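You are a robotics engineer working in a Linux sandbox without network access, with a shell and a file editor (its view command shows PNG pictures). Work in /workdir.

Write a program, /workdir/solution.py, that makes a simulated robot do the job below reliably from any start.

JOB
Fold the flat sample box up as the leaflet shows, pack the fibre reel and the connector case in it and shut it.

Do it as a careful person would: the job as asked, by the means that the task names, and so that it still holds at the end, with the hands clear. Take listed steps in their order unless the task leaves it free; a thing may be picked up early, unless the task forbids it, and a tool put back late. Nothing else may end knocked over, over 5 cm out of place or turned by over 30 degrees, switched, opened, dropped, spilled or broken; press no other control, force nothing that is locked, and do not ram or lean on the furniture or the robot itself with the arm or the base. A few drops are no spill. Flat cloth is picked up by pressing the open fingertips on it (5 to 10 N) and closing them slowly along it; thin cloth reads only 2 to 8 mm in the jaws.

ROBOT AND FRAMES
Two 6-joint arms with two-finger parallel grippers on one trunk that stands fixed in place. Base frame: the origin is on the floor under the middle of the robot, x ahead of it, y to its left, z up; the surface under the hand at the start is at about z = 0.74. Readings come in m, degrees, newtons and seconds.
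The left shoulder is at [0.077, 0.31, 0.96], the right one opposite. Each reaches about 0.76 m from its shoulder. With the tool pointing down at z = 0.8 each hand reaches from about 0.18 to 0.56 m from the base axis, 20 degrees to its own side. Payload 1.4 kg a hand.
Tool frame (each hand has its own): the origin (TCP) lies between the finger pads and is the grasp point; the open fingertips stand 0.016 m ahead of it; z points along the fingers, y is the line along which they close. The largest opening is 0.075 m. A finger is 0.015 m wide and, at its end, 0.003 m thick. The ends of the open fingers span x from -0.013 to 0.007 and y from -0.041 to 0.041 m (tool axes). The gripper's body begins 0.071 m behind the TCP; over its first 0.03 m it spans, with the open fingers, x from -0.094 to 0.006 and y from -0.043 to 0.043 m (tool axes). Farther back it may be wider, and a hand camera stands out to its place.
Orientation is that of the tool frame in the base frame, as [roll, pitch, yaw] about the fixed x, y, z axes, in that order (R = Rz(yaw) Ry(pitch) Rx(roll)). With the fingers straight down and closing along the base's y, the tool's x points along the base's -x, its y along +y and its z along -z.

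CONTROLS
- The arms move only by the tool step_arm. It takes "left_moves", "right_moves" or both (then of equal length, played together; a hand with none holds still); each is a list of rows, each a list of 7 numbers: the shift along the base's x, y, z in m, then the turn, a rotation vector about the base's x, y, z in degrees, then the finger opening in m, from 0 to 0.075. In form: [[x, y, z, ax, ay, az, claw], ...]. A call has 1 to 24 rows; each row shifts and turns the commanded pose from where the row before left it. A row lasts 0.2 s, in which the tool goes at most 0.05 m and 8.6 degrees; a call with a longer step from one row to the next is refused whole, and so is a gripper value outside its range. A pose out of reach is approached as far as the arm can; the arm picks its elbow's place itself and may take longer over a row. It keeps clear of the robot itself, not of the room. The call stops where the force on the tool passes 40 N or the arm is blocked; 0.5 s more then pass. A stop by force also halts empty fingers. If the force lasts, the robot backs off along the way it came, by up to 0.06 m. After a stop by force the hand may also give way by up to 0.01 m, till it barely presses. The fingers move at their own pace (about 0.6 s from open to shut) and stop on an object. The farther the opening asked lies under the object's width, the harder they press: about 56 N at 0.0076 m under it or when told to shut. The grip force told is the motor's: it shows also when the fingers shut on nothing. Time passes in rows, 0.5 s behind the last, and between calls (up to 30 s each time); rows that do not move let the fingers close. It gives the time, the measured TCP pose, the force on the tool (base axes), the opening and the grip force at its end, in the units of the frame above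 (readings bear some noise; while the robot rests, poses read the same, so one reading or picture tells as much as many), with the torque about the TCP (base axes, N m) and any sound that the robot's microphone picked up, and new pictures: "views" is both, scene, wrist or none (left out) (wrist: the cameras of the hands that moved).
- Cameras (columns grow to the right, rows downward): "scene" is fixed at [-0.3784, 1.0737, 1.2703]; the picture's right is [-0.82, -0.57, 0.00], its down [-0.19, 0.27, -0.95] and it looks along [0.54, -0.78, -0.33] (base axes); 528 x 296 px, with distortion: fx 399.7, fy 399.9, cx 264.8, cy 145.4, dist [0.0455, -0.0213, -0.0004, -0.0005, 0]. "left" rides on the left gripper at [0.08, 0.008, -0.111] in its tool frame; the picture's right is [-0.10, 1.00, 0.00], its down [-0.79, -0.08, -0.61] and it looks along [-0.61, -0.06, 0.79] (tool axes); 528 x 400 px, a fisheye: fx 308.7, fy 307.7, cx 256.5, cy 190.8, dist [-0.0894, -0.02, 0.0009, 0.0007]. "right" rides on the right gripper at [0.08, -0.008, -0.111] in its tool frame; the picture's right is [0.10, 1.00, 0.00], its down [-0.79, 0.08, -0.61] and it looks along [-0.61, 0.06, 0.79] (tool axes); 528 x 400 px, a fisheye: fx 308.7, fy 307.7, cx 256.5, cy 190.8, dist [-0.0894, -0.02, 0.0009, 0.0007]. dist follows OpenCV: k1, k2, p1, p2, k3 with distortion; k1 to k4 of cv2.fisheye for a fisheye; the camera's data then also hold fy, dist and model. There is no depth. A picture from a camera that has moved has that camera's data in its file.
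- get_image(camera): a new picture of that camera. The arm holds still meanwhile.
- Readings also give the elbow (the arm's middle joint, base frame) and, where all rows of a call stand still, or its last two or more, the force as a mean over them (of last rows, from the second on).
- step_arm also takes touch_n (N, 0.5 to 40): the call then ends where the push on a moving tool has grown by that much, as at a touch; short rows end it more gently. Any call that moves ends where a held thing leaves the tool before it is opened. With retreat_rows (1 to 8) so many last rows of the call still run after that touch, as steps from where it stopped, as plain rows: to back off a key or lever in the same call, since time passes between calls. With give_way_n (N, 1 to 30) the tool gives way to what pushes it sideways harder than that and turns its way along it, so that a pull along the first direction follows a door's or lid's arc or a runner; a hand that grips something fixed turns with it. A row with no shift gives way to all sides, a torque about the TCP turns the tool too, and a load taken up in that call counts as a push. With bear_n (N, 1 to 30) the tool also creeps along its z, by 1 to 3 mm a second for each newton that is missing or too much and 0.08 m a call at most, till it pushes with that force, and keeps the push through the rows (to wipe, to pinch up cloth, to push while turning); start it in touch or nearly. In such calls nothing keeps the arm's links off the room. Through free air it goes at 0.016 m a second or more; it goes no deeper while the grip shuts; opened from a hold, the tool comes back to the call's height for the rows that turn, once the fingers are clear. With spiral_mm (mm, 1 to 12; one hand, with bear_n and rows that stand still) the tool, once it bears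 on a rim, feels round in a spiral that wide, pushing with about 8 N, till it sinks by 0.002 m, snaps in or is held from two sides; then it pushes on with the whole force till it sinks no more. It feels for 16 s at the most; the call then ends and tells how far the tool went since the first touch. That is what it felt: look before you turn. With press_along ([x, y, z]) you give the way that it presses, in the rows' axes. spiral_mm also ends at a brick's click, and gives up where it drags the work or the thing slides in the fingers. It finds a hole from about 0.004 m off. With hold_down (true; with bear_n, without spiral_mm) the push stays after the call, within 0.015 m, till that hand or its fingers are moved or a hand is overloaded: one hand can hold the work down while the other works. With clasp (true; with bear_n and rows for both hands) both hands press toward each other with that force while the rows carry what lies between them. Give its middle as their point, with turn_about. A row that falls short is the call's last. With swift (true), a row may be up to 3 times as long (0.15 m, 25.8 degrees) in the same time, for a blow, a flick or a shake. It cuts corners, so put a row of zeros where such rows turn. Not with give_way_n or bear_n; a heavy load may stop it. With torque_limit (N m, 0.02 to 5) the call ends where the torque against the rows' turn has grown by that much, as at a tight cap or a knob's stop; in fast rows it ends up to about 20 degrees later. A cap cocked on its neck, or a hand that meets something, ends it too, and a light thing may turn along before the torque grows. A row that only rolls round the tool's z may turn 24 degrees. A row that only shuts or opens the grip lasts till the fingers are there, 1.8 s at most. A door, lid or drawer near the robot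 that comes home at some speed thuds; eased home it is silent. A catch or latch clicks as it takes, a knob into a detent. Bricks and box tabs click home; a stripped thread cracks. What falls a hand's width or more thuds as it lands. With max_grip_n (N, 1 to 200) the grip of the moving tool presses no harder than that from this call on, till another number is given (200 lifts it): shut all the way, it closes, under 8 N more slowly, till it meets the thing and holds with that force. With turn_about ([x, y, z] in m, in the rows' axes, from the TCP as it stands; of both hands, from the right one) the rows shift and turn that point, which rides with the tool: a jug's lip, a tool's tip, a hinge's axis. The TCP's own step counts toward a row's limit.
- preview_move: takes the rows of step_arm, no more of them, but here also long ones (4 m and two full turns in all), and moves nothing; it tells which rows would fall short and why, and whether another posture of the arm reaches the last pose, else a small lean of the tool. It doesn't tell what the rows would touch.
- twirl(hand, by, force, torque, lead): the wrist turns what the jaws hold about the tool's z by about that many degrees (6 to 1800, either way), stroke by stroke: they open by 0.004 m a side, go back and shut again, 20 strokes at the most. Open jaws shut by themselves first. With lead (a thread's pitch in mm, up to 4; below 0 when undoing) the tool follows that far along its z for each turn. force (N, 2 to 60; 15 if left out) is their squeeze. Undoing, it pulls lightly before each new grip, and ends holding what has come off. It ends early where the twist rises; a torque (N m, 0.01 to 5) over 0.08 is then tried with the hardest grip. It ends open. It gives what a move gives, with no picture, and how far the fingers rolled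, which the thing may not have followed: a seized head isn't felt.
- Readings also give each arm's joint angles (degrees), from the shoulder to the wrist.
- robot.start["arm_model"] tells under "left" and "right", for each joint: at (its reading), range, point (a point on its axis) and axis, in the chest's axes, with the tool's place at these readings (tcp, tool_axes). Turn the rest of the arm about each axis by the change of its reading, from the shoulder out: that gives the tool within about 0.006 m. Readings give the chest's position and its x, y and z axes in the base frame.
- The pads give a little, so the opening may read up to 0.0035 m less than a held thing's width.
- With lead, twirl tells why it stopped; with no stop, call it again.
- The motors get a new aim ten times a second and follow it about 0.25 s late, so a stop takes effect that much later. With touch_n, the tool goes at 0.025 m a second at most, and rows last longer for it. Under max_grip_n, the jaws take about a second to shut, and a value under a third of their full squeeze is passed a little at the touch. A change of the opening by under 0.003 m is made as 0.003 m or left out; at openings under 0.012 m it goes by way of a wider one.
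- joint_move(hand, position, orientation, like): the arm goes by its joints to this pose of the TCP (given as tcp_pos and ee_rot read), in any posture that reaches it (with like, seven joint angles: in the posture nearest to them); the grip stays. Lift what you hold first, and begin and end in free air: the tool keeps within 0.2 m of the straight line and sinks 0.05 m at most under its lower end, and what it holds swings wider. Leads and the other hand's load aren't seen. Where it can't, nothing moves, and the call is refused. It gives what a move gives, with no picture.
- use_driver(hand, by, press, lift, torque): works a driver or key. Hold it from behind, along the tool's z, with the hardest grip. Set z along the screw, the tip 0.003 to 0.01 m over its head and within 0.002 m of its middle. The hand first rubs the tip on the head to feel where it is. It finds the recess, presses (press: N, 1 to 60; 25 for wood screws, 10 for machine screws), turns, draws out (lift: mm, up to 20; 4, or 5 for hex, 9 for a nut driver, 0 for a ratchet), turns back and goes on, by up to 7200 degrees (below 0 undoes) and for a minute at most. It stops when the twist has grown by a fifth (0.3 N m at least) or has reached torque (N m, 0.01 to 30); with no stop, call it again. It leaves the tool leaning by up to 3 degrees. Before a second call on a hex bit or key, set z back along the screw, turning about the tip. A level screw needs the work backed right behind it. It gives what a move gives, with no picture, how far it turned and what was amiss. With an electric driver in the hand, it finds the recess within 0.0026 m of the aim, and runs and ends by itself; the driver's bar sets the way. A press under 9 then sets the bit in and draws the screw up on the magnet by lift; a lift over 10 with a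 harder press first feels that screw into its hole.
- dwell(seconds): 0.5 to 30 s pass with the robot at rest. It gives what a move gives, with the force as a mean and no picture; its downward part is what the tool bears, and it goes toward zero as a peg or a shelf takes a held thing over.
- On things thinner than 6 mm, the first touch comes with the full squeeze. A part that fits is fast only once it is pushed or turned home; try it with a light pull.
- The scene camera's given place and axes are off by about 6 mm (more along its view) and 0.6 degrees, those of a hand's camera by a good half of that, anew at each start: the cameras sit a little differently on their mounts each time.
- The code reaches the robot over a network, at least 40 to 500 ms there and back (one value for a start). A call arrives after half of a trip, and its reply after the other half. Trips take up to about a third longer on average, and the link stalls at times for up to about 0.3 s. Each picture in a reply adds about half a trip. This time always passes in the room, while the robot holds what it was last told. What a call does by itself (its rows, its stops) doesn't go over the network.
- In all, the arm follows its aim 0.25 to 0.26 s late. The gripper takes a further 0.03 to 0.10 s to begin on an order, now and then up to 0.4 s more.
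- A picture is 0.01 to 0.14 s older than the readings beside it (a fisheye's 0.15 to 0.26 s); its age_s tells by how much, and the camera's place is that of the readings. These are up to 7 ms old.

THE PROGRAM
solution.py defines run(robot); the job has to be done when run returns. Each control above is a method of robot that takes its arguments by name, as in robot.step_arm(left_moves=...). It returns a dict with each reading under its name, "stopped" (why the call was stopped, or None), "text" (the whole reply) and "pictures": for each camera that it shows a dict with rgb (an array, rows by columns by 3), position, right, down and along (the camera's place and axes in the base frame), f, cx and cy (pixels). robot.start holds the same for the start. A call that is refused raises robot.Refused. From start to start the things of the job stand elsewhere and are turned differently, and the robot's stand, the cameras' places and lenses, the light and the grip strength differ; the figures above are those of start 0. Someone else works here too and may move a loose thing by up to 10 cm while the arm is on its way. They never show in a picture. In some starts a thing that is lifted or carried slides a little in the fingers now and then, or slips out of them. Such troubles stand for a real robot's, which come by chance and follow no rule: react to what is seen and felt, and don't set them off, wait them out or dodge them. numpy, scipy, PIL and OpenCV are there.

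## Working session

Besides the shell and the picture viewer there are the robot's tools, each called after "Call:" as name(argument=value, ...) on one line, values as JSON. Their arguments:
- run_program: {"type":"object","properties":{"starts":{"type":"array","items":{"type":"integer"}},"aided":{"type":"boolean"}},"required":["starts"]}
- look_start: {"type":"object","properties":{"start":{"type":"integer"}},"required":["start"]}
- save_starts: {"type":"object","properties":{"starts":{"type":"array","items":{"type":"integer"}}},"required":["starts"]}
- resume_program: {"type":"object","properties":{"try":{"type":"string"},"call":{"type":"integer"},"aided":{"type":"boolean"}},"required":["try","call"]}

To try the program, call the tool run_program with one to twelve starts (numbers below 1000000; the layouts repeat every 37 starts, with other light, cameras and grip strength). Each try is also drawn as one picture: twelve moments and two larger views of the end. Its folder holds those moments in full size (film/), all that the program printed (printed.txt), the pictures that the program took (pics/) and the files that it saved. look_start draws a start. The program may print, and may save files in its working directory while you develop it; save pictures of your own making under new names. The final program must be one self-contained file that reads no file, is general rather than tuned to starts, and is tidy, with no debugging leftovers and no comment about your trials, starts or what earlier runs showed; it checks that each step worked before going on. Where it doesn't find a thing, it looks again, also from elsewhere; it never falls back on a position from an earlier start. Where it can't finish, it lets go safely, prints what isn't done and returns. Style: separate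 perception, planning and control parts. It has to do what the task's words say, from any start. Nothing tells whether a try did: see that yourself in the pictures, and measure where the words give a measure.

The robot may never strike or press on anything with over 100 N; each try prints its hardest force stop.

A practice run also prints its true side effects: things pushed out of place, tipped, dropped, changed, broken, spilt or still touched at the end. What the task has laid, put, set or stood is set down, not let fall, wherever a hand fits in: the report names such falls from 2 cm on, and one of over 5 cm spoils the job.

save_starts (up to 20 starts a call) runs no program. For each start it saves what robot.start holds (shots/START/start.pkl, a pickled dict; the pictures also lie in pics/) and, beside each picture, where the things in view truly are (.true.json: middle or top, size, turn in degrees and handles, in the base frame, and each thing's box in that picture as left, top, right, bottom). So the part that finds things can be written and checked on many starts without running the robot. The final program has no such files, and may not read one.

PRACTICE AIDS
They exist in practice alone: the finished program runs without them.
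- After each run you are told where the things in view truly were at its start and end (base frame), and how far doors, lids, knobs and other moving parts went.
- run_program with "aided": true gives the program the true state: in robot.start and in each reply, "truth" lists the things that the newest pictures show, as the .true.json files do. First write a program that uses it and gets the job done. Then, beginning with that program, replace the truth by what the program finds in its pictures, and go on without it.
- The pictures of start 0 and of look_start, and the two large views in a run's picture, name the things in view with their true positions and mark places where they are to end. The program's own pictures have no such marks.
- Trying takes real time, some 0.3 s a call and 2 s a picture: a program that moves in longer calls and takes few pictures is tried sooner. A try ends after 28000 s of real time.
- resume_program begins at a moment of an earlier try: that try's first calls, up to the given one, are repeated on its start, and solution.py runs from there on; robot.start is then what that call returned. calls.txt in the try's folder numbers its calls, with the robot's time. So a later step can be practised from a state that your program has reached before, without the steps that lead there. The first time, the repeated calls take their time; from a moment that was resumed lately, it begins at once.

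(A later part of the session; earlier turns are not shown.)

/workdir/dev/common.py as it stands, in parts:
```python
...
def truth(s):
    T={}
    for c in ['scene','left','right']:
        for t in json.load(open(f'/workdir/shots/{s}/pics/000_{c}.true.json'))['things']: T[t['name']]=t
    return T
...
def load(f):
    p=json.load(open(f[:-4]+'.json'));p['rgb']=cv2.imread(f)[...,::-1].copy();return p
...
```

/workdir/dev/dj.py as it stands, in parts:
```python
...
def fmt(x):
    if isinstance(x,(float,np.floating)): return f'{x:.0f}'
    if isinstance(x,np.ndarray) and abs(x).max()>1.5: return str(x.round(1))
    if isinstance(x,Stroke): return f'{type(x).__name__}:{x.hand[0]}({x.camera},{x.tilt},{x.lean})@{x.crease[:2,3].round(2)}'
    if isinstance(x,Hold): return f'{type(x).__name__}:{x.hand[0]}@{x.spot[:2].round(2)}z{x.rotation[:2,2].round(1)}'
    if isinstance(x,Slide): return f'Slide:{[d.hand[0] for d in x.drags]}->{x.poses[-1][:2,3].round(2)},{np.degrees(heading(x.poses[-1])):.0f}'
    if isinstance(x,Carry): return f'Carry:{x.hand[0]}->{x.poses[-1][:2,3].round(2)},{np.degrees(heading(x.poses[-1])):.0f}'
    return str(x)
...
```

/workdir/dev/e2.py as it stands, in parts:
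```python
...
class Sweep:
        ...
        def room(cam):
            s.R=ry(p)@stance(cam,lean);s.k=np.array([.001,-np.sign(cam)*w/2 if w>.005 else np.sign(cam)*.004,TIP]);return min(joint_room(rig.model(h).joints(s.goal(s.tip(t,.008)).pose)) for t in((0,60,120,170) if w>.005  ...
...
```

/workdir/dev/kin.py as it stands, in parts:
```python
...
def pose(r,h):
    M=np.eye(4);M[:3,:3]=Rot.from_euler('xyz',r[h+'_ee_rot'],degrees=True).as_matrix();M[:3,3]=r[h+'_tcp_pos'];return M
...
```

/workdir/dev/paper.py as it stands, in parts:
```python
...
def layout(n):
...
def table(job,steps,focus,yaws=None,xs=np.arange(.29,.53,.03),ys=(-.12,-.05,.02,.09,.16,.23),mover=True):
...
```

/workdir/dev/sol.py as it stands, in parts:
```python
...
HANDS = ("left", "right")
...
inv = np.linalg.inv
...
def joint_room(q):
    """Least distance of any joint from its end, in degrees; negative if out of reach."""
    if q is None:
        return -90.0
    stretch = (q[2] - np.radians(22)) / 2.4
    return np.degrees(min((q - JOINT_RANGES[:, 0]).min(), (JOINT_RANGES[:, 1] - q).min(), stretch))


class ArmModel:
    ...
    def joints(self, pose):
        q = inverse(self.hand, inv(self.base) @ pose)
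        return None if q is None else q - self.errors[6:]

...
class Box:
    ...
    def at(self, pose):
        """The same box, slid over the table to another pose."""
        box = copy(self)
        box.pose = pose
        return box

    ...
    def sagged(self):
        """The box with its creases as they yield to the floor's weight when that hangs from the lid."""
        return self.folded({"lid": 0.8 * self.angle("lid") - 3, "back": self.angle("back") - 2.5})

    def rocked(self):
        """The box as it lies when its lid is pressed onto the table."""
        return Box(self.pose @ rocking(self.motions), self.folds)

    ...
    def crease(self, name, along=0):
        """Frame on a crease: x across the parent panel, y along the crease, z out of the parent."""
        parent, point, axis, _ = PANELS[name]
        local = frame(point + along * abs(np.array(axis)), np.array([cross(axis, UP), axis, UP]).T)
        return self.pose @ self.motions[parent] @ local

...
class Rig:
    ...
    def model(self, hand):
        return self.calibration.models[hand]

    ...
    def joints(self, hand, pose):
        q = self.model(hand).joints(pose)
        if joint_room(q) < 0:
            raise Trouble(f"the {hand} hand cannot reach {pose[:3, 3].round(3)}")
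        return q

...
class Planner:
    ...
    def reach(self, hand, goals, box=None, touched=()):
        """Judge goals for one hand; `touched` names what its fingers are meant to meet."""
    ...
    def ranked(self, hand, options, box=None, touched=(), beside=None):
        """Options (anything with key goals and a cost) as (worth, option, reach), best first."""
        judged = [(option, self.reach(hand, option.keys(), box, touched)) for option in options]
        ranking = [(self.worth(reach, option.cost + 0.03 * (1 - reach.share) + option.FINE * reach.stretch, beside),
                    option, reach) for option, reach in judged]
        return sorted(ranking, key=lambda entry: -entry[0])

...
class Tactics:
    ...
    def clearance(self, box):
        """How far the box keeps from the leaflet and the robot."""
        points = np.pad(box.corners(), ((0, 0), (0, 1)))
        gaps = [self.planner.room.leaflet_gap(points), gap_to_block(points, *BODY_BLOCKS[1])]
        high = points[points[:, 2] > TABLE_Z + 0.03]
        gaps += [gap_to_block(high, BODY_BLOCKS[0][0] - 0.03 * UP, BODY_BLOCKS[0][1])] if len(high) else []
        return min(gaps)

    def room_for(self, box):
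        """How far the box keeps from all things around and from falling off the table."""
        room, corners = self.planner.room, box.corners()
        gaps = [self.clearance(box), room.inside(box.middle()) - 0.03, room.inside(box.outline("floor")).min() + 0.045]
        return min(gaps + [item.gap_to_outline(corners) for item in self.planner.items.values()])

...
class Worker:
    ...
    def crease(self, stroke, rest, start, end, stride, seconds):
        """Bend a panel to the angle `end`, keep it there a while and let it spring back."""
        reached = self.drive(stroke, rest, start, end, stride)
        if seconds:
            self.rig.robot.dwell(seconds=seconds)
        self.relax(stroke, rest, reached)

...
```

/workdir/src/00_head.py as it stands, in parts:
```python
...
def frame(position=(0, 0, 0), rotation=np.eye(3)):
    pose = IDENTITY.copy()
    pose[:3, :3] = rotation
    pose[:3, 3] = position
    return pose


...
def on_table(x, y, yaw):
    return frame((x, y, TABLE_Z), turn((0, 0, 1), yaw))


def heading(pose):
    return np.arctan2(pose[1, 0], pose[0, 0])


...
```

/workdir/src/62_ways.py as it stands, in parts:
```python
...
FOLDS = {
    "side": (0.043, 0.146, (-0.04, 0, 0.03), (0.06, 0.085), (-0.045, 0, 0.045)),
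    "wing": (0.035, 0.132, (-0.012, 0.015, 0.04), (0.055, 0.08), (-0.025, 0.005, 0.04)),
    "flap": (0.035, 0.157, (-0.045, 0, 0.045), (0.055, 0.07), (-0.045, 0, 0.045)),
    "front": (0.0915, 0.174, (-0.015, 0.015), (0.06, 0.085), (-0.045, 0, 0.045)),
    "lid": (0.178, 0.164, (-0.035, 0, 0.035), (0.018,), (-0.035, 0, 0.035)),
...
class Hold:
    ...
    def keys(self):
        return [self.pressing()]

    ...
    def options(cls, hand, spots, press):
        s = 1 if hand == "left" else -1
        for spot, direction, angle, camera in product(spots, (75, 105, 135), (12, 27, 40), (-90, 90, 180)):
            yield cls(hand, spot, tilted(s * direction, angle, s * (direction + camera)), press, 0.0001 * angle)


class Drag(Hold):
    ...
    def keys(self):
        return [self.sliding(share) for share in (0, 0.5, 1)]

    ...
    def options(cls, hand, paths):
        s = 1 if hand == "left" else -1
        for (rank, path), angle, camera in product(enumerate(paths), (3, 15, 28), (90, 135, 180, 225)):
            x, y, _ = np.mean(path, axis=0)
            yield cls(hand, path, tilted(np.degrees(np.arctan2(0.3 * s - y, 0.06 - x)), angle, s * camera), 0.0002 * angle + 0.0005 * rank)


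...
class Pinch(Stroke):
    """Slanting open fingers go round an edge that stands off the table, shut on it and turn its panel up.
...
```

```bash
cd /workdir && cat src/60_plan.py
```

```text
# ---------------------------------------------------------------------------
# Planning
# ---------------------------------------------------------------------------

HOVER = 0.06        # height from which the hands come down on their work
HOPELESS = -0.02   # leeway below which an option is not judged any further
AMPLE = 0.015       # leeway beyond which more is of no use


def stance(camera_side, lean=0, roll=0):
    """Tool orientation, fingers down. camera_side is the heading of the tool's x in degrees;
    lean tips the hand toward its camera, roll toward its +y finger."""
    return rz(camera_side) @ rx(180) @ ry(-lean) @ rx(roll)


def tilted(direction, angle, camera_side):
    """Tool orientation with the hand tipped by an angle toward a heading."""
    return turn(rz(direction)[:, 1], np.radians(angle)) @ stance(camera_side)


def placed(point, rotation, at=(0, 0, TIP)):
    """Tool pose that puts its point `at` on a point."""
    return frame(np.asarray(point) - rotation @ at, rotation)


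def lowest_corner(rotation):
    """The point of the shut fingertips that meets a level surface."""
    corners = np.array(list(product((-0.005, 0.007), (-0.003, 0.003), [TIP])))
    weights = np.exp(-(corners - corners[0]) @ rotation[2] / 0.0004)
    return weights @ corners / weights.sum()


def other(hand):
    return HANDS[hand == "left"]


def rest_pose(hand):
    return frame((0.31, 0.38 if hand == "left" else -0.38, 0.955), stance(180))


class Room:
    """Frames on the table's near edge and on the leaflet's foot, with x pointing away from the robot."""

    def __init__(self, edge, leaflet):
        self.edge, self.leaflet = edge, leaflet

    def inside(self, point):
        """How far a point lies inside the table's edge."""
        return (point - self.edge[:3, 3]) @ self.edge[:3, 0]

    def leaflet_gap(self, balls):
        x, y, z = apply(inv(self.leaflet), balls[:, :3]).T
        sides = np.array([0.47 * z - 0.88 * x, abs(y) - 0.215, z - 0.27])
        return (norm(np.maximum(sides, 0), axis=0) + np.minimum(sides.max(0), 0) - balls[:, 3]).min()


class Item:
    """A thing to be packed: a block or a disc at a pose on the table."""

    SIZES = {"reel": np.array([0.054, 0.054, 0.026]), "case": np.array([0.081, 0.047, 0.024])}

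    def __init__(self, name, pose):
        self.name, self.pose, self.size = name, pose, self.SIZES[name]

    def seen_at(self, pose):
        """Take a pose from a picture, which cannot tell one end of the case from the other, nor how the reel is turned."""
        turned = wrap(2 * (heading(pose) - heading(self.pose))) / 2 * (self.name == "case")
        self.pose = frame(pose[:3, 3], turn(UP, heading(self.pose) + turned))

    def lies_in(self, box):
        return (abs(self.balls(inv(box.pose) @ self.pose)[:, :2]) < (HALF_X - 0.013, HALF_Y - 0.018)).all()

    def gap(self, balls):
        local = carried(inv(self.pose), balls)
        return gap_to_block(local, self.size * (-0.5, -0.5, 0), self.size * (0.5, 0.5, 1))

    def balls(self, pose):
        """Balls that fill the item at a pose."""
        if self.name == "reel":
            spots = [0.015 * rz(angle)[:2, 0] for angle in range(0, 360, 60)]
        else:
            spots = product((-0.031, -0.01, 0.01, 0.031), (-0.014, 0.014))
        return carried(pose, np.array([(x, y, 0.012, 0.012) for x, y in spots]))

    def gap_to_outline(self, points):
        """Distance in plan to the convex outline of some points."""
        borders = ConvexHull(points[:, :2]).equations
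        reach = 0.027 if self.name == "reel" else abs(borders[:, :2] @ self.pose[:2, :2]) @ self.size[:2] / 2
        return (borders[:, :2] @ self.pose[:2, 3] + borders[:, 2] - reach).max()


class Reach:
    """What one hand would do at some goals: its leeway and the room that its arm would take."""

    def __init__(self, hand, leeway, balls=None, sent=None, share=1.0, stretch=0.0):
        self.hand, self.leeway, self.balls, self.sent = hand, leeway, balls, sent
        self.share, self.stretch = share, stretch

    def leeway_to(self, reach):
        return min(gap_between(self.balls, reach.balls) - 0.008, gap_between(self.sent, reach.sent) - 0.02)


class Planner:
    """Chooses stances and ways that keep clear of the robot, the room, the box and the items.
    The poses of packed items are in the box's frame."""

    def __init__(self, rig, room, box):
        self.rig, self.room, self.box = rig, room, box
        self.items, self.packed = {}, {}

    def leeway(self, balls, sent, box, touched):
        gaps = [gap_to_block(sent, *BODY_BLOCKS.transpose(1, 0, 2)[:, :, None]) - 0.02,
                self.room.leaflet_gap(balls) - 0.012,
                (balls[BULK, 2] - balls[BULK, 3]).min() - TABLE_Z - 0.004,
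                box.gap(balls[BULK]), 2 * box.gap(balls[FINGERS], touched)]
        gaps += [item.gap(balls) for name, item in self.items.items() if name not in touched]
        return min(gaps + [2 * item.gap(carried(inv(box.pose), balls)) + 0.005 for item in self.packed.values()])

    def reach(self, hand, goals, box=None, touched=()):
        """Judge goals for one hand; `touched` names what its fingers are meant to meet."""
        model, leeway, share = self.rig.model(hand), 1.0, 1.0
        joints = []
        for goal in goals:
            joints.append(model.joints(goal.pose))
            leeway = min(leeway, 0.0015 * (joint_room(joints[-1]) - 2))
            if leeway < 0:
                return Reach(hand, leeway - 0.05)
        hovering = [model.joints(frame(HOVER * UP) @ goal.pose) for goal in goals[:1] + goals[1:][-1:]]
        leeway = min(leeway, 0.003 * (min(map(joint_room, hovering)) - 1))
        balls, guarded = [], []
        for goal, q in zip(goals, joints):
            strain, given = strain_for(hand, q, goal.wrench)
            balls.append(model.hull(q, goal.width))
            sent = hull(hand, q + strain, goal.width)
            guarded += [sent[GUARDED], hull(hand, q, 0)[GUARDED]]
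            leeway = min(leeway, 0.003 * joint_room(q + strain),
                         self.leeway(balls[-1], sent, goal.box or box or self.box, touched))
            share = min(share, given)
            if leeway < HOPELESS:
                return Reach(hand, leeway)
        guarded += [hull(hand, q, 0)[GUARDED] for q in hovering if len(goals) > 1]
        stretch = max(0, 60 - np.degrees(min(q[2] for q in joints)))
        return Reach(hand, leeway, np.concatenate(balls), np.concatenate(guarded), share, stretch)

    def standing(self, hand, q, width):
        """The room that a hand takes in free air."""
        return Reach(hand, 1.0, self.rig.model(hand).hull(q, width), hull(hand, q, width)[GUARDED])

    def parked(self, hand):
        """The room that a hand takes where it is."""
        servo = self.rig.servos[hand]
        here = self.standing(hand, servo.q, servo.width)
        here.sent = np.r_[here.sent, hull(hand, servo.q + servo.strain, servo.width)[GUARDED]]
        return here

    @staticmethod
    def worth(reach, cost, beside=None):
        leeway = reach.leeway
        if beside is not None and reach.balls is not None:
            leeway = min(leeway, reach.leeway_to(beside))
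        return min(leeway, AMPLE) + 3 * min(leeway, 0) - cost

    def ranked(self, hand, options, box=None, touched=(), beside=None):
        """Options (anything with key goals and a cost) as (worth, option, reach), best first."""
        judged = [(option, self.reach(hand, option.keys(), box, touched)) for option in options]
        ranking = [(self.worth(reach, option.cost + 0.03 * (1 - reach.share) + option.FINE * reach.stretch, beside),
                    option, reach) for option, reach in judged]
        return sorted(ranking, key=lambda entry: -entry[0])

    def best_pair(self, firsts, seconds, cost=lambda a, b: 0):
        """The best two options, one from each ranking, that can be carried out side by side."""
        best = (-np.inf, None, None)
        for worth_a, a, reach_a in firsts:
            for worth_b, b, reach_b in seconds:
                bound = min(worth_a, worth_b) + 0.3 * max(worth_a, worth_b) - cost(a, b)
                if bound > best[0] and reach_a.balls is not None and reach_b.balls is not None:
                    apart = reach_a.leeway_to(reach_b)
                    worth = bound + min(apart - AMPLE, 0) + 3 * min(apart, 0)
                    if worth > best[0]:
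                        best = (worth, a, b)
        return best

    def viewpoints(self, hand, focus, groups, stances):
        """Poses from which a hand's camera looks at a focus, as (share seen of some groups of points,
        goal, joint angles). A stance is (camera side, lean, roll, distance)."""
        rig, beside, found = self.rig, self.parked(other(hand)), []
        lens = rig.first_pictures[hand]
        for camera, lean, roll, distance in stances:
            goal = Goal(placed(focus, stance(camera, lean, roll), (-0.008, 0, distance)), rig.servos[hand].width)
            q = rig.model(hand).joints(goal.pose)
            if joint_room(q) < 4:
                continue
            here = self.standing(hand, q, goal.width)
            if min(self.leeway(here.balls, here.balls, self.box, ()), here.leeway_to(beside)) < 0.012:
                continue
            view = inv(rig.camera(hand, q))
            balls = carried(view, np.r_[here.balls, beside.balls])
            balls = balls[norm(balls[:, :3], axis=1) > balls[:, 3] + 0.03]
            shares = []
            for points in groups:
                points = apply(view, points)
                along = balls[:, :3] @ (points / norm(points, axis=1)[:, None]).T
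                hit = (along > 0) & ((balls[:, :3] ** 2).sum(1)[:, None] - along ** 2 < balls[:, 3:] ** 2)
                shares.append((lens.shows(lens.project(points), 14) & ~(hit & (along < norm(points, axis=1))).any(0)).mean())
            found.append((np.mean(shares), goal, q))
        return found

    def route(self, hand, end, width):
        """Joint angles by way of which a hand gets to the angles `end`, and the leeway that they lack."""
        model, start = self.rig.model(hand), self.rig.servos[hand].aim
        beside = self.parked(other(hand))

        def raised(q, height):
            pose = model.tool(q)
            inward = np.r_[sided(hand, frame(JOINT_POINTS[0]))[:2, 3] - pose[:2, 3], 0]
            higher = [model.joints(frame(height * UP + share * inward) @ pose) for share in (0, 0.07, 0.15)]
            return next((angles for angles in higher if joint_room(angles) > 1), q)

        def free(q):
            here = self.standing(hand, q, width)
            balls = here.balls
            return min(self.leeway(balls, balls, self.box, ()), self.box.gap(balls), here.leeway_to(beside),
                       (balls[FINGERS, 2] - balls[FINGERS, 3]).min() - TABLE_Z)

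        def lack(way):
            joints = spread_out([start, *way, end], np.radians(4))
            tips = np.array([model.tool(q)[:3, 3] for q in joints])
            wanted = np.minimum(ends + 0.25 * cdist(tips, tips[[0, -1]]) - 0.003, 0.02).min(1)
            return max(need - free(q) for need, q in zip(wanted, joints))

        def ways():
            yield []
            for height in (0.05, 0.11, 0.17):
                yield [raised(start, height), raised(end, height)]
            rest = model.joints(rest_pose(hand))
            for height in (0.04, 0.12):
                first, last = raised(start, height), raised(end, height)
                yield [first, np.r_[first[:5], last[5]], last]
                yield [first, np.r_[last[:5], first[5]], last]
                yield [first, np.r_[rest[:5], first[5]], np.r_[rest[:5], last[5]], last]
            for length, direction in product((0.06, 0.13), range(0, 360, 45)):
                first, last = (model.joints(frame(length * (rz(direction)[:, 0] + 0.3 * UP)) @ model.tool(q)) for q in (start, end))
                if joint_room(first) > 1:
                    yield [first, raised(first, 0.06), raised(end, 0.06)]
                if joint_room(last) > 1:
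                    yield [raised(start, 0.06), raised(last, 0.06), last]

        ends, best = np.array([free(start), free(end)]), ([], np.inf)
        for count, way in enumerate(ways()):
            best = min(best, (way + [end], lack(way)), key=lambda entry: entry[1])
            if best[1] <= (0 if count < 9 else 0.006):
                break
        return best[0], max(best[1], -ends[1])
```

```bash
cd /workdir && cat > /tmp/d.py <<'EOF'
import sys;sys.path.insert(0,'/workdir/dev')
import pickle,time
import paper
from paper import *
n,t,l,r,job,T=pickle.load(open('/workdir/runs/092_start37/ck_3.pkl','rb'))
b=job.box;t=job.tactics
print(b.pose[:2,3],np.degrees(heading(b.pose)),{k:round(v) for k,v in b.folds.items()},job.planner.room.edge[:2,3],job.planner.room.leaflet[:2,3],np.degrees(heading(job.planner.room.leaflet)),t.room_for(b),t.clearance(b))
table(job,[(t.pinch,('side',-1))],(-0.06,0),yaws=[-45,-22.5,0,22.5,45],xs=np.arange(.26,.44,.03),ys=(-.19,-.12,-.05,.02,.09,.16,.23))
EOF
python3 /tmp/d.py
```

```text
[ 0.316 -0.03 ] 0.21917846355674636 {'front': 0, 'rim': 0, 'inner': 0, 'back': -2, 'lid': 23, 'flap': 0, ('side', 1): 86, ('front ear', 1): -20, ('back ear', 1): -21, ('wing', 1): 0, ('side', -1): 0, ('front ear', -1): 0, ('back ear', -1): 0, ('wing', -1): 0} [0.167 0.   ] [ 0.55 -0.01] 0.0 0.035721549032257716 0.035721549032257716
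yaw -45 cols y (-0.19, -0.12, -0.05, 0.02, 0.09, 0.16, 0.23)
0.26          r5      -99|15      -99|15      -99|15      -99|15      -99|14      -99|13
0.29         r-7         r-7         r-7         r-7         r-7         r-4      -99|11
0.32        r-33        r-33        r-33        r-33        r-33         r-4     -99|-99
0.35        r-60        r-60        r-60        r-60        r-60        r-27         r-0
0.38        r-76        r-86        r-86        r-86        r-74        r-53         r-8
0.41       r-102       r-113       r-113       r-113        r-79        r-61        r-17
yaw -22 cols y (-0.19, -0.12, -0.05, 0.02, 0.09, 0.16, 0.23)
0.26      -99|15      -99|15      -99|15      -99|15      -99|14      -99|14      -99|14
0.29          r3      -99|15      -99|15      -99|15      -99|14      -99|14      -99|14
0.32         r-0         r-0         r-0         r-0         r12      -99|14      -99|14
0.35        r-27        r-27        r-27        r-27        r-15          r4      -99|14
0.38        r-53        r-53        r-53        r-41        r-35          r2      -99|11
0.41        r-79        r-79        r-79        r-68        r-51        r-21     -99|-99
yaw 0 cols y (-0.19, -0.12, -0.05, 0.02, 0.09, 0.16, 0.23)
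0.26      -99|15      -99|15      -99|15      -99|15      -99|14      -99|14      -99|14
0.29      -99|15      -99|15      -99|15      -99|14      -99|14      -99|14      -99|14
0.32      -99|15      -99|15      -99|15      -99|13      -99|14      -99|14      -99|14
0.35      -99|15      -99|15      -99|14      -99|11      -99|14      -99|14      -99|14
0.38          r1          r1          r1          r1          r5          r5          r5
0.41        r-26        r-26        r-26        r-25        r-21        r-21        r-21
yaw 22 cols y (-0.19, -0.12, -0.05, 0.02, 0.09, 0.16, 0.23)
0.26        r-24        r-24        r-24        r-24        r-24        r-24        r-10
0.29        r-15        r-15        r-15        r-15        r-15        r-15        r-10
0.32      -99|15      -99|15      -99|15      -99|14      -99|14      -99|14      -99|14
0.35      -99|15          r1          r1          r1          r1          r1          r1
0.38          r3        r-26        r-26        r-26        r-26        r-26        r-26
0.41        r-21        r-52        r-52        r-52        r-52        r-52        r-48
yaw 45 cols y (-0.19, -0.12, -0.05, 0.02, 0.09, 0.16, 0.23)
0.26        r-44        r-44        r-44        r-44        r-44        r-44        r-31
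0.29        r-44        r-44        r-44        r-44        r-44        r-44        r-31
0.32        r-44        r-44        r-44        r-44        r-44        r-44        r-31
0.35        r-19        r-19        r-19        r-19        r-19        r-19        r-19
0.38        r-30        r-42        r-42        r-42        r-42        r-42        r-13
0.41        r-57        r-69        r-69        r-69        r-69        r-64        r-31
```

```bash
cd /workdir && cat src/20_box.py && grep -n "^class Pinch" -A75 src/62_ways.py
```

```text
# ---------------------------------------------------------------------------
# Model of the box. Box frame: origin on the table under the middle of the floor panel,
# y toward the lid, z up. A sign s (+1 or -1) names the side toward +x or -x.
# ---------------------------------------------------------------------------

CARD = 0.003
HALF_X, HALF_Y, WALL = 0.0865, 0.0765, 0.043
EAR_Y, LID_Y, FLAP_Y, WING_X, TUCK = 0.0731, 0.1196, 0.2626, 0.0822, 0.035
LID = FLAP_Y - LID_Y


def _panels():
    """name: (parent, point on the crease, axis that folds it up, outline in the flat blank)."""
    def both(half):
        return half + [(-x, y) for x, y in half[::-1]]

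    table = {
        "floor": (None, (0, 0), (1, 0, 0), both([(86.5, -76.5), (86.5, 76.5)])),
        "front": ("floor", (0, -76.5), (-1, 0, 0), both([(87.5, -119.5), (87.5, -76.5)])),
        "rim": ("front", (0, -119.5), (-1, 0, 0), both([(84, -126.3), (84, -119.5)])),
        "inner": ("rim", (0, -126.3), (-1, 0, 0), both(
            [(29, -168), (31, -170.8), (63, -170.8), (65, -168), (81.3, -168), (83.5, -126.3)])),
        "back": ("floor", (0, 76.5), (1, 0, 0), both([(86.5, 76.5), (86.5, 119.6)])),
        "lid": ("back", (0, 119.6), (1, 0, 0), both([(82.2, 119.6), (82.2, 262.6)])),
        "flap": ("lid", (0, 262.6), (1, 0, 0), both([(78.5, 262.6), (65, 297.5)])),
    }
    for s in (1, -1):
        def put(name, parent, point, axis, outline):
            table[name, s] = (parent, (s * point[0], point[1]), axis,
                              [(s * x, y) for x, y in outline][::s])
        put("side", "floor", (86.5, 0), (0, -s, 0),
            [(86.5, -73.1), (129.5, -73.1), (129.5, 73.1), (86.5, 73.1)])
        put("front ear", ("side", s), (108, -73.1), (-1, 0, 0),
            [(89.5, -129), (117, -129), (127.5, -107), (127.5, -73.1), (89.5, -73.1)])
        put("back ear", ("side", s), (108, 73.1), (1, 0, 0),
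            [(89.5, 73.1), (127.5, 73.1), (127.5, 103), (117, 124), (89.5, 124)])
        put("wing", "lid", (82.2, 190), (0, -s, 0),
            [(82.2, 124), (92, 129), (102, 138), (110.5, 149.5), (117.2, 163), (117.2, 243.5),
             (82.2, 256)])
    return {name: (parent, np.r_[np.array(point) / 1000, CARD / 2], axis, np.array(outline) / 1000)
            for name, (parent, point, axis, outline) in table.items()}


PANELS = _panels()
SIDES, WINGS, FRONT_EARS, BACK_EARS = ([(name, 1), (name, -1)] for name in ("side", "wing", "front ear", "back ear"))
FRONT_PARTS = ["front", "rim", "inner"] + FRONT_EARS
BACK_PARTS = ["back", "lid", "flap"] + WINGS + BACK_EARS


def panel_poses(folds):
    """Motion of each panel from the flat blank, for crease angles given in degrees."""
    poses = {None: np.eye(4)}
    for name, (parent, point, axis, _) in PANELS.items():
        angle = folds.get(name, 0)
        poses[name] = poses[parent] @ hinge(point, axis, np.radians(angle)) if angle else poses[parent]
    return poses


def rocking(motions):
    """How the box moves when its lid is pressed onto the table."""
    return frame((0, apply(motions["back"], (0, LID_Y, 0))[1] - LID_Y, 0)) @ inv(motions["lid"])


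BENT, RESTING = (13, 21, 44, 79, 103, 128, 145, 168, 173), (0, 7, 20, 39, 52, 67, 82, 94, 101)


def springs_back(angle):
    """The angle at which a crease comes to rest after it has been bent to an angle."""
    return np.interp(angle, BENT, RESTING)


def crease_strain(angle, rest):
    """The share of its full moment with which a crease resists at an angle."""
    return np.clip((angle - rest) / (np.interp(rest, RESTING, BENT) - max(rest, 0)), 0, 1)


def _borders(outline):
    """Half planes (a, b, c) with a x + b y + c <= 0 inside the outline's convex hull."""
    return ConvexHull(outline).equations


BORDERS = {name: _borders(panel[3]) for name, panel in PANELS.items()}


class Box:
    """The box as it is believed to be: its pose and the angles of its creases."""

    def __init__(self, pose, folds=()):
        self.pose, self.folds = pose, dict(folds)
        self.motions = panel_poses(self.folds)
        self.raised = [name for name, panel in PANELS.items()
                       if (np.c_[panel[3], np.ones(len(panel[3]))] @ (pose @ self.motions[name])[2, [0, 1, 3]]).max()
                       > TABLE_Z + 0.006]

    def at(self, pose):
        """The same box, slid over the table to another pose."""
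        box = copy(self)
        box.pose = pose
        return box

    def folded(self, folds):
        return Box(self.pose, {**self.folds, **folds})

    def sagged(self):
        """The box with its creases as they yield to the floor's weight when that hangs from the lid."""
        return self.folded({"lid": 0.8 * self.angle("lid") - 3, "back": self.angle("back") - 2.5})

    def rocked(self):
        """The box as it lies when its lid is pressed onto the table."""
        return Box(self.pose @ rocking(self.motions), self.folds)

    def on(self, name, x, y):
        """Where a point of the flat blank's upper face is, that lies on a panel."""
        return apply(self.pose @ self.motions[name], (x, y, CARD))

    def angle(self, name):
        return float(self.folds.get(name, 0))

    def rolled(self):
        return self.angle("front") > 75 and self.angle("rim") + self.angle("inner") > 160

    def point(self, x, y, z=CARD):
        return apply(self.pose, (x, y, z))

    def crease(self, name, along=0):
        """Frame on a crease: x across the parent panel, y along the crease, z out of the parent."""
        parent, point, axis, _ = PANELS[name]
        local = frame(point + along * abs(np.array(axis)), np.array([cross(axis, UP), axis, UP]).T)
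        return self.pose @ self.motions[parent] @ local

    def outline(self, name):
        outline = PANELS[name][3]
        return apply(self.pose @ self.motions[name], np.c_[outline, np.full(len(outline), CARD / 2)])

    def corners(self):
        return np.concatenate([self.outline(name) for name in PANELS])

    def middle(self):
        """About the centre of mass."""
        return self.point(0, 0.055, 0)

    def shows(self, points, camera):
        """The share of some points that the box does not hide from a camera."""
        poses = inv(camera) @ self.pose @ np.array([self.motions[name] for name in PANELS])
        return in_sight(poses, -1, 0.97 * apply(inv(camera), points)).mean()

    def gap(self, balls, ignored=()):
        """Least distance from balls to the panels that stand off the table."""
        least = 1.0
        for name in self.raised:
            if name not in ignored:
                pose = self.pose @ self.motions[name]
                points = (balls[:, :3] - pose[:3, 3]) @ pose[:3, :3]
                beside = (points[:, :2] @ BORDERS[name][:, :2].T + BORDERS[name][:, 2]).max(1)
                off = np.hypot(np.maximum(beside, 0), points[:, 2] - CARD / 2)
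                least = min(least, (off - balls[:, 3]).min() - CARD / 2)
        return least


204:class Pinch(Stroke):
205-    """Slanting open fingers go round an edge that stands off the table, shut on it and turn its panel up.
206-
207-    `rocking` is the motion by which the box has been tipped to get the edge off the table.
208-    The turn goes round the panel's crease, or round the next one, which lies `root` beyond it."""
209-
210-    DEPTH = 0.017
211-
212-    def __init__(self, *arguments, start, turn, root, rocking):
213-        super().__init__(*arguments)
214-        self.start, self.turn, self.root, self.rocking = start, turn, root, rocking
215-        self.aligned = 90 - self.tilt
216-
217-    def forked(self, angle, below=0.0, above=0.0, short=0.0):
218-        """The lower finger at the edge and the upper fingertip on the panel, or with these gaps, or short of it."""
219-        (up, across), (out, onward) = self.axes(self.aligned), self.axes(angle)
220-        slant = np.radians(max(self.aligned - angle, 0))
221-        width = min(self.DEPTH * np.tan(slant) + CARD / np.cos(slant) + below + above, OPEN)
222-        tip = self.length * out - CARD / 2 * onward - self.DEPTH * up + (width / 2 - below) * across - (short, 0)
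223-        return Goal(self.rocking @ self.goal(tip).pose, width)
224-
225-    def fork(self, short=0.0):
226-        return self.forked(self.start, 0.008, 0.028, short)
227-
228-    def turned(self, share):
229-        pivot = self.crease @ frame((self.root, 0, 0))
230-        pose = inv(self.rocking) @ self.forked(self.aligned).pose
231-        return Goal(frame(0.002 * UP) @ pivot @ frame((0, 0, 0), ry(share * self.turn)) @ inv(pivot) @ pose, 0.0)
232-
233-    def keys(self):
234-        return [self.fork(0.04), self.fork(), self.forked(self.aligned), self.turned(0), self.turned(1)]
235-
236-    @classmethod
237-    def options(cls, hand, crease, length, **details):
238-        for camera, tilt, lean, end in product((90, -90), (45, 35), (0, 17, -17), (105, 85)):
239-            yield cls(hand, crease, length, 0, camera, tilt, lean, 0.0001 * (45 - tilt + abs(lean) + (105 - end) / 2),
240-                      turn=end + tilt - 90, **details)
241-
242-
243-class Sweep(Stroke):
244-    """The fingers reach under a lifted panel and lay it over, flat onto its parent."""
245-
246-    STEER, depth = 350, 0.011
247-
248-    def tip(self, angle):
249-        flush = 99 - self.tilt
250-        if angle >= flush:
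251-            return self.behind(angle, self.length - self.depth)
252-        out, onward = self.axes(angle)
253-        up, forward = self.axes(flush)
254-        return self.length * out - CARD / 2 * onward - self.depth * up - self.ahead(forward) * forward
255-
256-    def pushing(self, angle, share=1.0):
257-        return self.goal(self.tip(angle), self.force(angle - 6, 0, 1.08 * share * self.length / (self.length - self.depth)))
258-
259-    def keys(self):
260-        return [self.pushing(45, 0), self.pushing(105), self.pushing(165)]
261-
262-    @classmethod
263-    def options(cls, hand, crease, length, moment):
264-        for camera, tilt, lean in product((90, -90), (22, 33, 10), (0, 18, -18)):
265-            yield cls(hand, crease, length, moment, camera, tilt, lean, 0.0001 * (abs(22 - tilt) + abs(lean)))
266-
267-
268-class Tuck(Stroke):
269-    """The fingertips lead an ear round its upright crease. They push it low, to spare the side."""
270-
271-    def rotation(self, angle):
272-        down = -np.sign(self.crease[2, 1])
273-        upright = np.array([[1, 0, 0], [0, 0, down], [0, -down, 0]])
274-        tilt = np.interp(angle, (50, 135), (16, -11))
275-        return rx(down * tilt) @ rz(down * self.lean) @ ry(self.camera) @ upright
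276-
277-    def pushing(self, angle, share=1.0):
278-        return self.goal(self.behind(angle, self.length), self.force(angle, 0, share), angle)
279-
```

```bash
cd /workdir && cat > /tmp/d.py <<'EOF'
import sys;sys.path.insert(0,'/workdir/dev')
import pickle,time
import paper
from paper import *
n,t,l,r,job,T=pickle.load(open('/workdir/runs/092_start37/ck_3.pkl','rb'))
b=job.box;t=job.tactics;pl=job.planner
name=('side',-1)
length, _, alongs, levers, asides = FOLDS['side']
for x,y,yaw in ((.29,-.05,0),(.32,-.05,0),(.35,-.05,0),(.35,-.12,0),(.32,-.05,22.5),(.35,-.19,22.5),(.32,.16,-22),(.38,.23,-22)):
    box=b.at(on_table(x,y,np.radians(yaw))@frame((.06,0,0)))
    lying=box.sagged().rocked()
    for hand in HANDS:
        opts=[o for along in alongs for o in Pinch.options(hand,box.crease(name,along),length,start=0,root=0,rocking=lying.pose@inv(box.pose))]
        R=pl.ranked(hand,opts,box,[name])
        print(x,y,yaw,hand,[round(1000*r[0]) for r in R[:3]],fmt(R[0][1]),[ (round(joint_room(job.rig.model(hand).joints(g.pose))),round(1000*pl.reach(hand,[g],box,[name]).leeway)) for g in R[0][1].keys()])
EOF
python3 /tmp/d.py; python3 dev/paper.py -u4 0; grep -n "^FOLDS" -A10 src/62_ways.py
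```

```text
0.29 -0.05 0 left [-212, -213, -225] Pinch:l(90,35,-17)@[ 0.26 -0.05] [(28, -52), (28, -17), (28, -15), (21, -24), (10, -2)]
0.29 -0.05 0 right [-263, -264, -284] Pinch:r(-90,35,17)@[ 0.26 -0.09] [(26, -65), (26, -52), (29, -42), (15, -51), (42, 58)]
0.32 -0.05 0 left [-100, -117, -135] Pinch:l(90,35,-17)@[ 0.29 -0.05] [(28, -24), (27, 1), (27, 15), (20, -3), (6, -16)]
0.32 -0.05 0 right [-216, -217, -224] Pinch:r(-90,35,-17)@[ 0.29 -0.09] [(37, -53), (36, -28), (35, -17), (41, -23), (27, 38)]
0.35 -0.05 0 left [-24, -29, -37] Pinch:l(90,35,0)@[ 0.32 -0.09] [(33, -5), (32, 26), (32, 37), (25, 17), (13, 17)]
0.35 -0.05 0 right [-121, -122, -132] Pinch:r(-90,35,0)@[ 0.32 -0.09] [(45, -30), (44, 3), (43, 16), (37, 3), (30, 43)]
0.35 -0.12 0 left [-34, -42, -57] Pinch:l(90,35,17)@[ 0.32 -0.16] [(34, -7), (32, 18), (33, 31), (27, 15), (15, 19)]
0.35 -0.12 0 right [-117, -118, -128] Pinch:r(-90,35,0)@[ 0.32 -0.16] [(28, -29), (30, 2), (32, 17), (21, 2), (36, 50)]
0.32 -0.05 22.5 left [-142, -174, -175] Pinch:l(90,35,0)@[ 0.31 -0.1 ] [(20, -35), (21, -14), (21, -4), (11, -2), (9, 10)]
0.32 -0.05 22.5 right [-89, -90, -90] Pinch:r(90,35,0)@[ 0.31 -0.1 ] [(6, -22), (12, -20), (11, 2), (8, -10), (20, 28)]
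0.35 -0.19 22.5 left [-177, -178, -237] Pinch:l(90,35,17)@[ 0.31 -0.17] [(20, -44), (22, -7), (23, -10), (12, -2), (6, -9)]
0.35 -0.19 22.5 right [-71, -72, -93] Pinch:r(90,35,-17)@[ 0.34 -0.24] [(10, -17), (15, 8), (16, 21), (21, 13), (35, 50)]
0.32 0.16 -22 left [-17, -18, -25] Pinch:l(-90,35,-17)@[0.31 0.2 ] [(18, -3), (23, 12), (24, 32), (17, 9), (32, 45)]
0.32 0.16 -22 right [-247, -248, -300] Pinch:r(-90,35,17)@[0.28 0.13] [(10, -61), (14, -30), (12, -22), (23, -60), (23, 32)]
0.38 0.23 -22 left [14, 14, 13] Pinch:l(-90,35,0)@[0.36 0.24] [(18, 22), (25, 34), (26, 35), (19, 25), (29, 40)]
0.38 0.23 -22 right [-577, -578, -583] Pinch:r(90,45,-17)@[0.34 0.2 ] [(-61, -144), (-57, -139), (-58, -139), (-58, -140), (-54, -134)]
0: 0.42,0.16,4 e0.26 L0.60,-0.03 | 3:m 4:m | 122c 242s cpu10 
4:FOLDS = {
5-    "side": (0.043, 0.146, (-0.04, 0, 0.03), (0.06, 0.085), (-0.045, 0, 0.045)),
6-    "wing": (0.035, 0.132, (-0.012, 0.015, 0.04), (0.055, 0.08), (-0.025, 0.005, 0.04)),
7-    "flap": (0.035, 0.157, (-0.045, 0, 0.045), (0.055, 0.07), (-0.045, 0, 0.045)),
8-    "front": (0.0915, 0.174, (-0.015, 0.015), (0.06, 0.085), (-0.045, 0, 0.045)),
9-    "lid": (0.178, 0.164, (-0.035, 0, 0.035), (0.018,), (-0.035, 0, 0.035)),
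10-    "back": (0.221, 0.173, (-0.04, 0, 0.04), (0.03, 0.06), (-0.045, 0, 0.045)),
11-}
12-
13-
14-def kind(name):
```

```bash
cd /workdir && for s in 37 39 40 42 46 51; do grep -o "leaflet [^|]*|" runs/092_start$s/full.txt | head -1;  grep -o "off .*" runs/092_start$s/full.txt | head -1; python3 - <<EOF
import pickle
n,t,l,r,job,T=None,None,None,None,None,None
import sys;sys.path.insert(0,'/workdir/dev')
import sol
T=pickle.load(open('/workdir/runs/092_start$s/ck_0.pkl','rb'))[5]
print('   true',T.get('leaflet'))
EOF
done 2>&1 | cut -c1-220; sed -n 1,30p src/15_hull.py | grep -n "BODY" ; grep -n "BODY_BLOCKS =" -B2 -A3 src/*.py
```

```text
leaflet [540. -10.] [550. -10.] 9 |
off [-4.6  1.6] -0.2 edge 0.167 leaf [ 0.55 -0.01] 0
   true {'name': 'leaflet', 'centre': [0.651, -0.016, 0.873], 'size': [0.42, 0.193, 0.265], 'yaw': -94.0, 'tilt': 0, 'foot_top_z': [0.74, 1.005]}
leaflet [560. 140.] [570. 130.] 11 |
off [-16.3  -3. ] -0.5 edge 0.203 leaf [0.57 0.13] -8
   true {'name': 'leaflet', 'centre': [0.687, 0.129, 0.873], 'size': [0.42, 0.193, 0.265], 'yaw': -95.0, 'tilt': 0, 'foot_top_z': [0.74, 1.005]}
leaflet [570. -50.] [585. -70.] 10 |
off [13.7 -3.1] -0.4 edge 0.185 leaf [ 0.585 -0.07 ] 8
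   true None
leaflet [710. 230.] [700. 200.] 13 |
off [-8.4 -1.6] -0.6 edge 0.311 leaf [0.7 0.2] 8
   true None
leaflet [670. -10.] [695.  -5.] 13 |
off [5.1 0.7] 0.3 edge 0.278 leaf [ 0.695 -0.005] -8
   true {'name': 'leaflet', 'centre': [0.785, -0.021, 0.873], 'size': [0.42, 0.193, 0.265], 'yaw': -98.0, 'tilt': 0, 'foot_top_z': [0.74, 1.005]}
leaflet [740. 130.] [750. 150.] 15 |
off [3.1 2.5] 0.6 edge 0.326 leaf [0.75 0.15] -12
   true None
24:BODY_BLOCKS = np.array([[(-0.09, -0.435, 0.79), (0.162, 0.435, 0.865)],
src/15_hull.py-22-BULK = slice(FINGERS.stop, None)
src/15_hull.py-23-GUARDED = slice(FINGERS.stop + len(CAMERA_BALLS), None)
src/15_hull.py:24:BODY_BLOCKS = np.array([[(-0.09, -0.435, 0.79), (0.162, 0.435, 0.865)],
src/15_hull.py-25-                        [(-0.08, -0.08, 0), (0.08, 0.08, 0.79)],
src/15_hull.py-26-                        [(-0.09, -0.04, 0.86), (0, 0.04, 2)]])
src/15_hull.py-27-
```

```bash
cd /workdir && cat > /tmp/d.py <<'EOF'
import sys;sys.path.insert(0,'/workdir/dev')
import paper,common
from paper import *
for n in range(37):
    st,edge,leaf,it,box=layout(n);T=common.truth(n);L=T.get('leaflet')
    s=f"{n}: box {box[0,3]:.2f},{box[1,3]:.2f},{np.degrees(heading(box)):.0f} e{edge[0,3]:.2f} L{leaf[0,3]:.3f},{leaf[1,3]:.2f},{np.degrees(heading(leaf)):.0f}"
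    if L:
        y=np.radians(L['yaw']+90);f=np.array(L['centre'][:2])-0.0965*np.array([np.cos(y),np.sin(y)]);s+=f" true {f[0]:.3f},{f[1]:.2f},{L['yaw']+90:.0f}"
    print(s)
EOF
python3 /tmp/d.py
```

```text
0: box 0.42,0.16,4 e0.26 L0.600,-0.03,-8 true 0.555,-0.01,-4
1: box 0.43,0.07,-3 e0.21 L0.640,0.14,-16
2: box 0.38,0.11,-11 e0.25 L0.590,0.15,-4
3: box 0.35,0.07,168 e0.17 L0.570,-0.03,4
4: box 0.47,0.18,-160 e0.32 L0.760,0.05,-4
5: box 0.51,0.14,16 e0.31 L0.740,0.20,12
6: box 0.42,0.29,-171 e0.17 L0.620,0.13,8
7: box 0.38,0.24,13 e0.20 L0.550,0.24,-8
8: box 0.47,0.07,24 e0.27 L0.700,-0.04,12
9: box 0.51,0.18,168 e0.26 L0.690,-0.03,-8
10: box 0.51,0.27,142 e0.33 L0.720,0.20,0
11: box 0.42,0.16,161 e0.27 L0.680,0.13,0
12: box 0.42,0.02,152 e0.27 L0.690,0.09,-4
13: box 0.39,0.14,-164 e0.22 L0.630,-0.02,4
14: box 0.50,0.24,-156 e0.33 L0.770,0.15,-12
15: box 0.37,0.23,-32 e0.19 L0.630,-0.07,8
16: box 0.41,0.13,31 e0.34 L0.660,0.08,0
17: box 0.47,0.13,-21 e0.27 L0.750,0.16,-4
18: box 0.40,0.05,11 e0.23 L0.580,0.17,12
19: box 0.48,0.02,-39 e0.30 L0.760,0.06,-16
20: box 0.45,0.18,132 e0.27 L0.700,0.18,0
21: box 0.51,0.23,23 e0.32 L0.760,0.21,0
22: box 0.48,0.09,3 e0.25 L0.710,-0.02,8
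23: box 0.43,0.20,8 e0.22 L0.590,0.17,8
24: box 0.34,0.26,170 e0.41 L0.610,0.04,4
25: box 0.41,0.15,-173 e0.29 L0.700,0.17,4
26: box 0.43,0.16,-18 e0.24 L0.610,0.10,-4
27: box 0.49,0.12,164 e0.37 L0.690,0.01,-4
28: box 0.36,0.31,-162 e0.21 L0.650,0.06,-12
29: box 0.49,0.23,-167 e0.30 L0.750,0.07,-12
30: box 0.42,0.35,-178 e0.28 L0.710,0.10,-20
31: box 0.42,0.21,139 e0.24 L0.670,0.00,4
32: box 0.50,0.10,-15 e0.31 L0.750,0.04,-8
33: box 0.49,0.22,166 e0.21 L0.680,0.21,0
34: box 0.41,0.32,-163 e0.27 L0.720,0.23,-4
35: box 0.50,0.10,39 e0.27 L0.690,0.07,-16
36: box 0.47,0.29,-22 e0.32 L0.770,0.13,4
```

```bash
cd /workdir && cat > /tmp/d.py <<'EOF'
import sys;sys.path.insert(0,'/workdir/dev')
import pickle,time
import paper
from paper import *
n,t,l,r,job,T=pickle.load(open('/workdir/runs/092_start37/ck_3.pkl','rb'))
b=job.box;t=job.tactics
table(job,[(t.pinch,('side',-1))],(-0.06,0),yaws=[-67.5,-91,-112.5,-135,-157.5,180],xs=np.arange(.23,.39,.03),ys=(-.19,-.12,-.05,.02,.09,.16,.23,.3))
table(job,[(t.pinch,('side',-1))],(-0.06,0),yaws=[0,11,22.5,34,45],xs=np.arange(.35,.5,.03),ys=(-.33,-.3,-.26,-.22,.3,.37))
print({k:v.pose[:2,3] for k,v in job.planner.items.items()})
EOF
python3 /tmp/d.py
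```

```text
yaw -68 cols y (-0.19, -0.12, -0.05, 0.02, 0.09, 0.16, 0.23, 0.3)
0.23      -99|14      -99|14          r9        r-13        r-13          r3     -99|-99     -99|-27
0.26         r11         r11         r11         r11         r11         r11      -99|14     -99|-99
0.29        r-16        r-16        r-16        r-16        r-16        r-16         r-1      -99|-4
0.32        r-29        r-42        r-42        r-42        r-42        r-42        r-28     -99|-23
0.35        r-29        r-68        r-68        r-68        r-68        r-54        r-49         r-7
0.38        r-51        r-95        r-95        r-95        r-95        r-81        r-49         r-7
yaw -91 cols y (-0.19, -0.12, -0.05, 0.02, 0.09, 0.16, 0.23, 0.3)
0.23        r-21        r-21        r-21        r-21        r-23        r-23        r-21        r-21
0.26        r-10        r-10        r-10        r-10        r-10        r-10        r-10        r-10
0.29         r-1         r-1         r-1         r-1         r-1         r-1         r-1         r-1
0.32        r-19        r-19        r-19        r-19        r-19        r-19        r-17        r-17
0.35        r-35        r-46        r-46        r-46        r-46        r-45        r-44        r-35
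0.38        r-49        r-72        r-72        r-72        r-72        r-70        r-70        r-47
yaw -112 cols y (-0.19, -0.12, -0.05, 0.02, 0.09, 0.16, 0.23, 0.3)
0.23        r-44        r-24        r-24        r-48        r-48        r-25        r-24        r-24
0.26        r-36        r-24        r-24        r-29        r-29        r-24        r-24        r-24
0.29        r-24        r-21        r-21        r-21        r-21        r-21        r-21        r-21
0.32        r-13        r-10        r-10        r-10        r-10        r-10        r-10        r-10
0.35         r-1        r-14        r-28        r-28        r-28        r-28        r-28        r-10
0.38          r2        r-40        r-54        r-54        r-54        r-54        r-54        r-11
yaw -135 cols y (-0.19, -0.12, -0.05, 0.02, 0.09, 0.16, 0.23, 0.3)
0.23        r-69        r-50        r-50        r-50        r-50        r-50        r-50        r-50
0.26        r-69        r-24        r-39        r-39        r-24        r-24        r-24        r-24
0.29        r-70        r-24        r-24        r-24        r-24        r-24        r-24        r-24
0.32        r-70        r-21        r-21        r-21        r-21        r-21        r-21        r-21
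0.35        r-71        r-10        r-10        r-10        r-10        r-10        r-10        r-10
0.38        r-53         r-1        r-12        r-12        r-12        r-12        r-12        r-12
yaw -158 cols y (-0.19, -0.12, -0.05, 0.02, 0.09, 0.16, 0.23, 0.3)
0.23        r-70        r-57        r-57        r-57        r-57        r-57        r-57        r-57
0.26        r-81        r-27        r-27        r-27        r-27        r-27        r-27        r-27
0.29        r-91        r-26        r-24        r-24        r-24        r-24        r-24        r-24
0.32        r-76        r-21        r-21        r-21        r-21        r-21        r-21        r-21
0.35        r-83        r-18        r-10        r-10        r-10        r-10        r-10        r-10
0.38        r-95        r-30     -99|-99     -99|-99     -99|-99     -99|-99     -99|-99     -99|-99
yaw 180 cols y (-0.19, -0.12, -0.05, 0.02, 0.09, 0.16, 0.23, 0.3)
0.23        r-39        r-39        r-44        r-44        r-44        r-44        r-44        r-44
0.26        r-47        r-31        r-31        r-31        r-31        r-31        r-31        r-31
0.29        r-68        r-24        r-24        r-24        r-24        r-24        r-24        r-24
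0.32        r-71        r-19        r-19        r-19        r-19        r-19        r-19        r-19
0.35        r-71         r-1         r11         r11         r11         r11         r11         r11
0.38        r-71         r-1     -99|-99     -99|-99     -99|-99     -99|-99     -99|-99     -99|-99
yaw 0 cols y (-0.33, -0.3, -0.26, -0.22, 0.3, 0.37)
0.35        r-89        r-59        r-19      -99|15      -99|14      -99|14
0.38        r-89        r-59        r-19          r1          r5      -99|14
0.41        r-84        r-59        r-26        r-26        r-21         r-0
0.44        r-54        r-52        r-52        r-52        r-31         r-6
0.47        r-65        r-78        r-78        r-78        r-53         r-6
0.50        r-91        r-91       r-105       r-105        r-73         r-6
yaw 11 cols y (-0.33, -0.3, -0.26, -0.22, 0.3, 0.37)
0.35        r-88        r-58        r-18      -99|15      -99|14      -99|14
0.38        r-89        r-59        r-19        -2|9          r0     -99|-99
0.41        r-68        r-49        r-17          r2        r-26     -99|-99
0.44        r-39        r-29        r-24        r-24        r-43     -99|-99
0.47        r-49        r-50        r-50        r-50        r-49     -99|-99
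0.50        r-75        r-75        r-77        r-77        r-55          r3
yaw 22 cols y (-0.33, -0.3, -0.26, -0.22, 0.3, 0.37)
0.35        r-87        r-60        r-23      -99|15          r5      -99|14
0.38        r-75        r-47        r-11          r9         r-8     -99|-99
0.41        r-52        r-34          r2          r5        r-16     -99|-99
0.44        r-25        r-12          r3          r3        r-28     -99|-99
0.47        r-22        r-23        r-23        r-23        r-28     -99|-99
0.50        r-48        r-49        r-50        r-50        r-37          r6
yaw 34 cols y (-0.33, -0.3, -0.26, -0.22, 0.3, 0.37)
0.35        r-68        r-38          r0          r7     -99|-99     -99|-99
0.38        r-60        r-31          r8         r-0          r4     -99|-99
0.41        r-37        r-18         r12        r-21          r4     -99|-99
0.44        r-12          r6         r12        r-28         r-8     -99|-99
0.47          r0          r0          r0        r-28        r-30     -99|-99
0.50        r-26        r-26        r-26        r-28        r-37     -99|-99
yaw 45 cols y (-0.33, -0.3, -0.26, -0.22, 0.3, 0.37)
0.35        r-51        r-21        r-19        r-19         r-9     -99|-99
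0.38        r-43        r-17          r4        r-30         r11     -99|-99
0.41        r-23         r-1        r-15        r-35         r-0     -99|-99
0.44         r-2      14|-99        r-19        r-45         r-7     -99|-99
0.47       2|-99      16|-99        r-19        r-57        r-28     -99|-99
0.50         r-1         r-1        r-19        r-59        r-39     -99|-99
{'reel': array([ 0.281, -0.432]), 'case': array([ 0.385, -0.435])}
```

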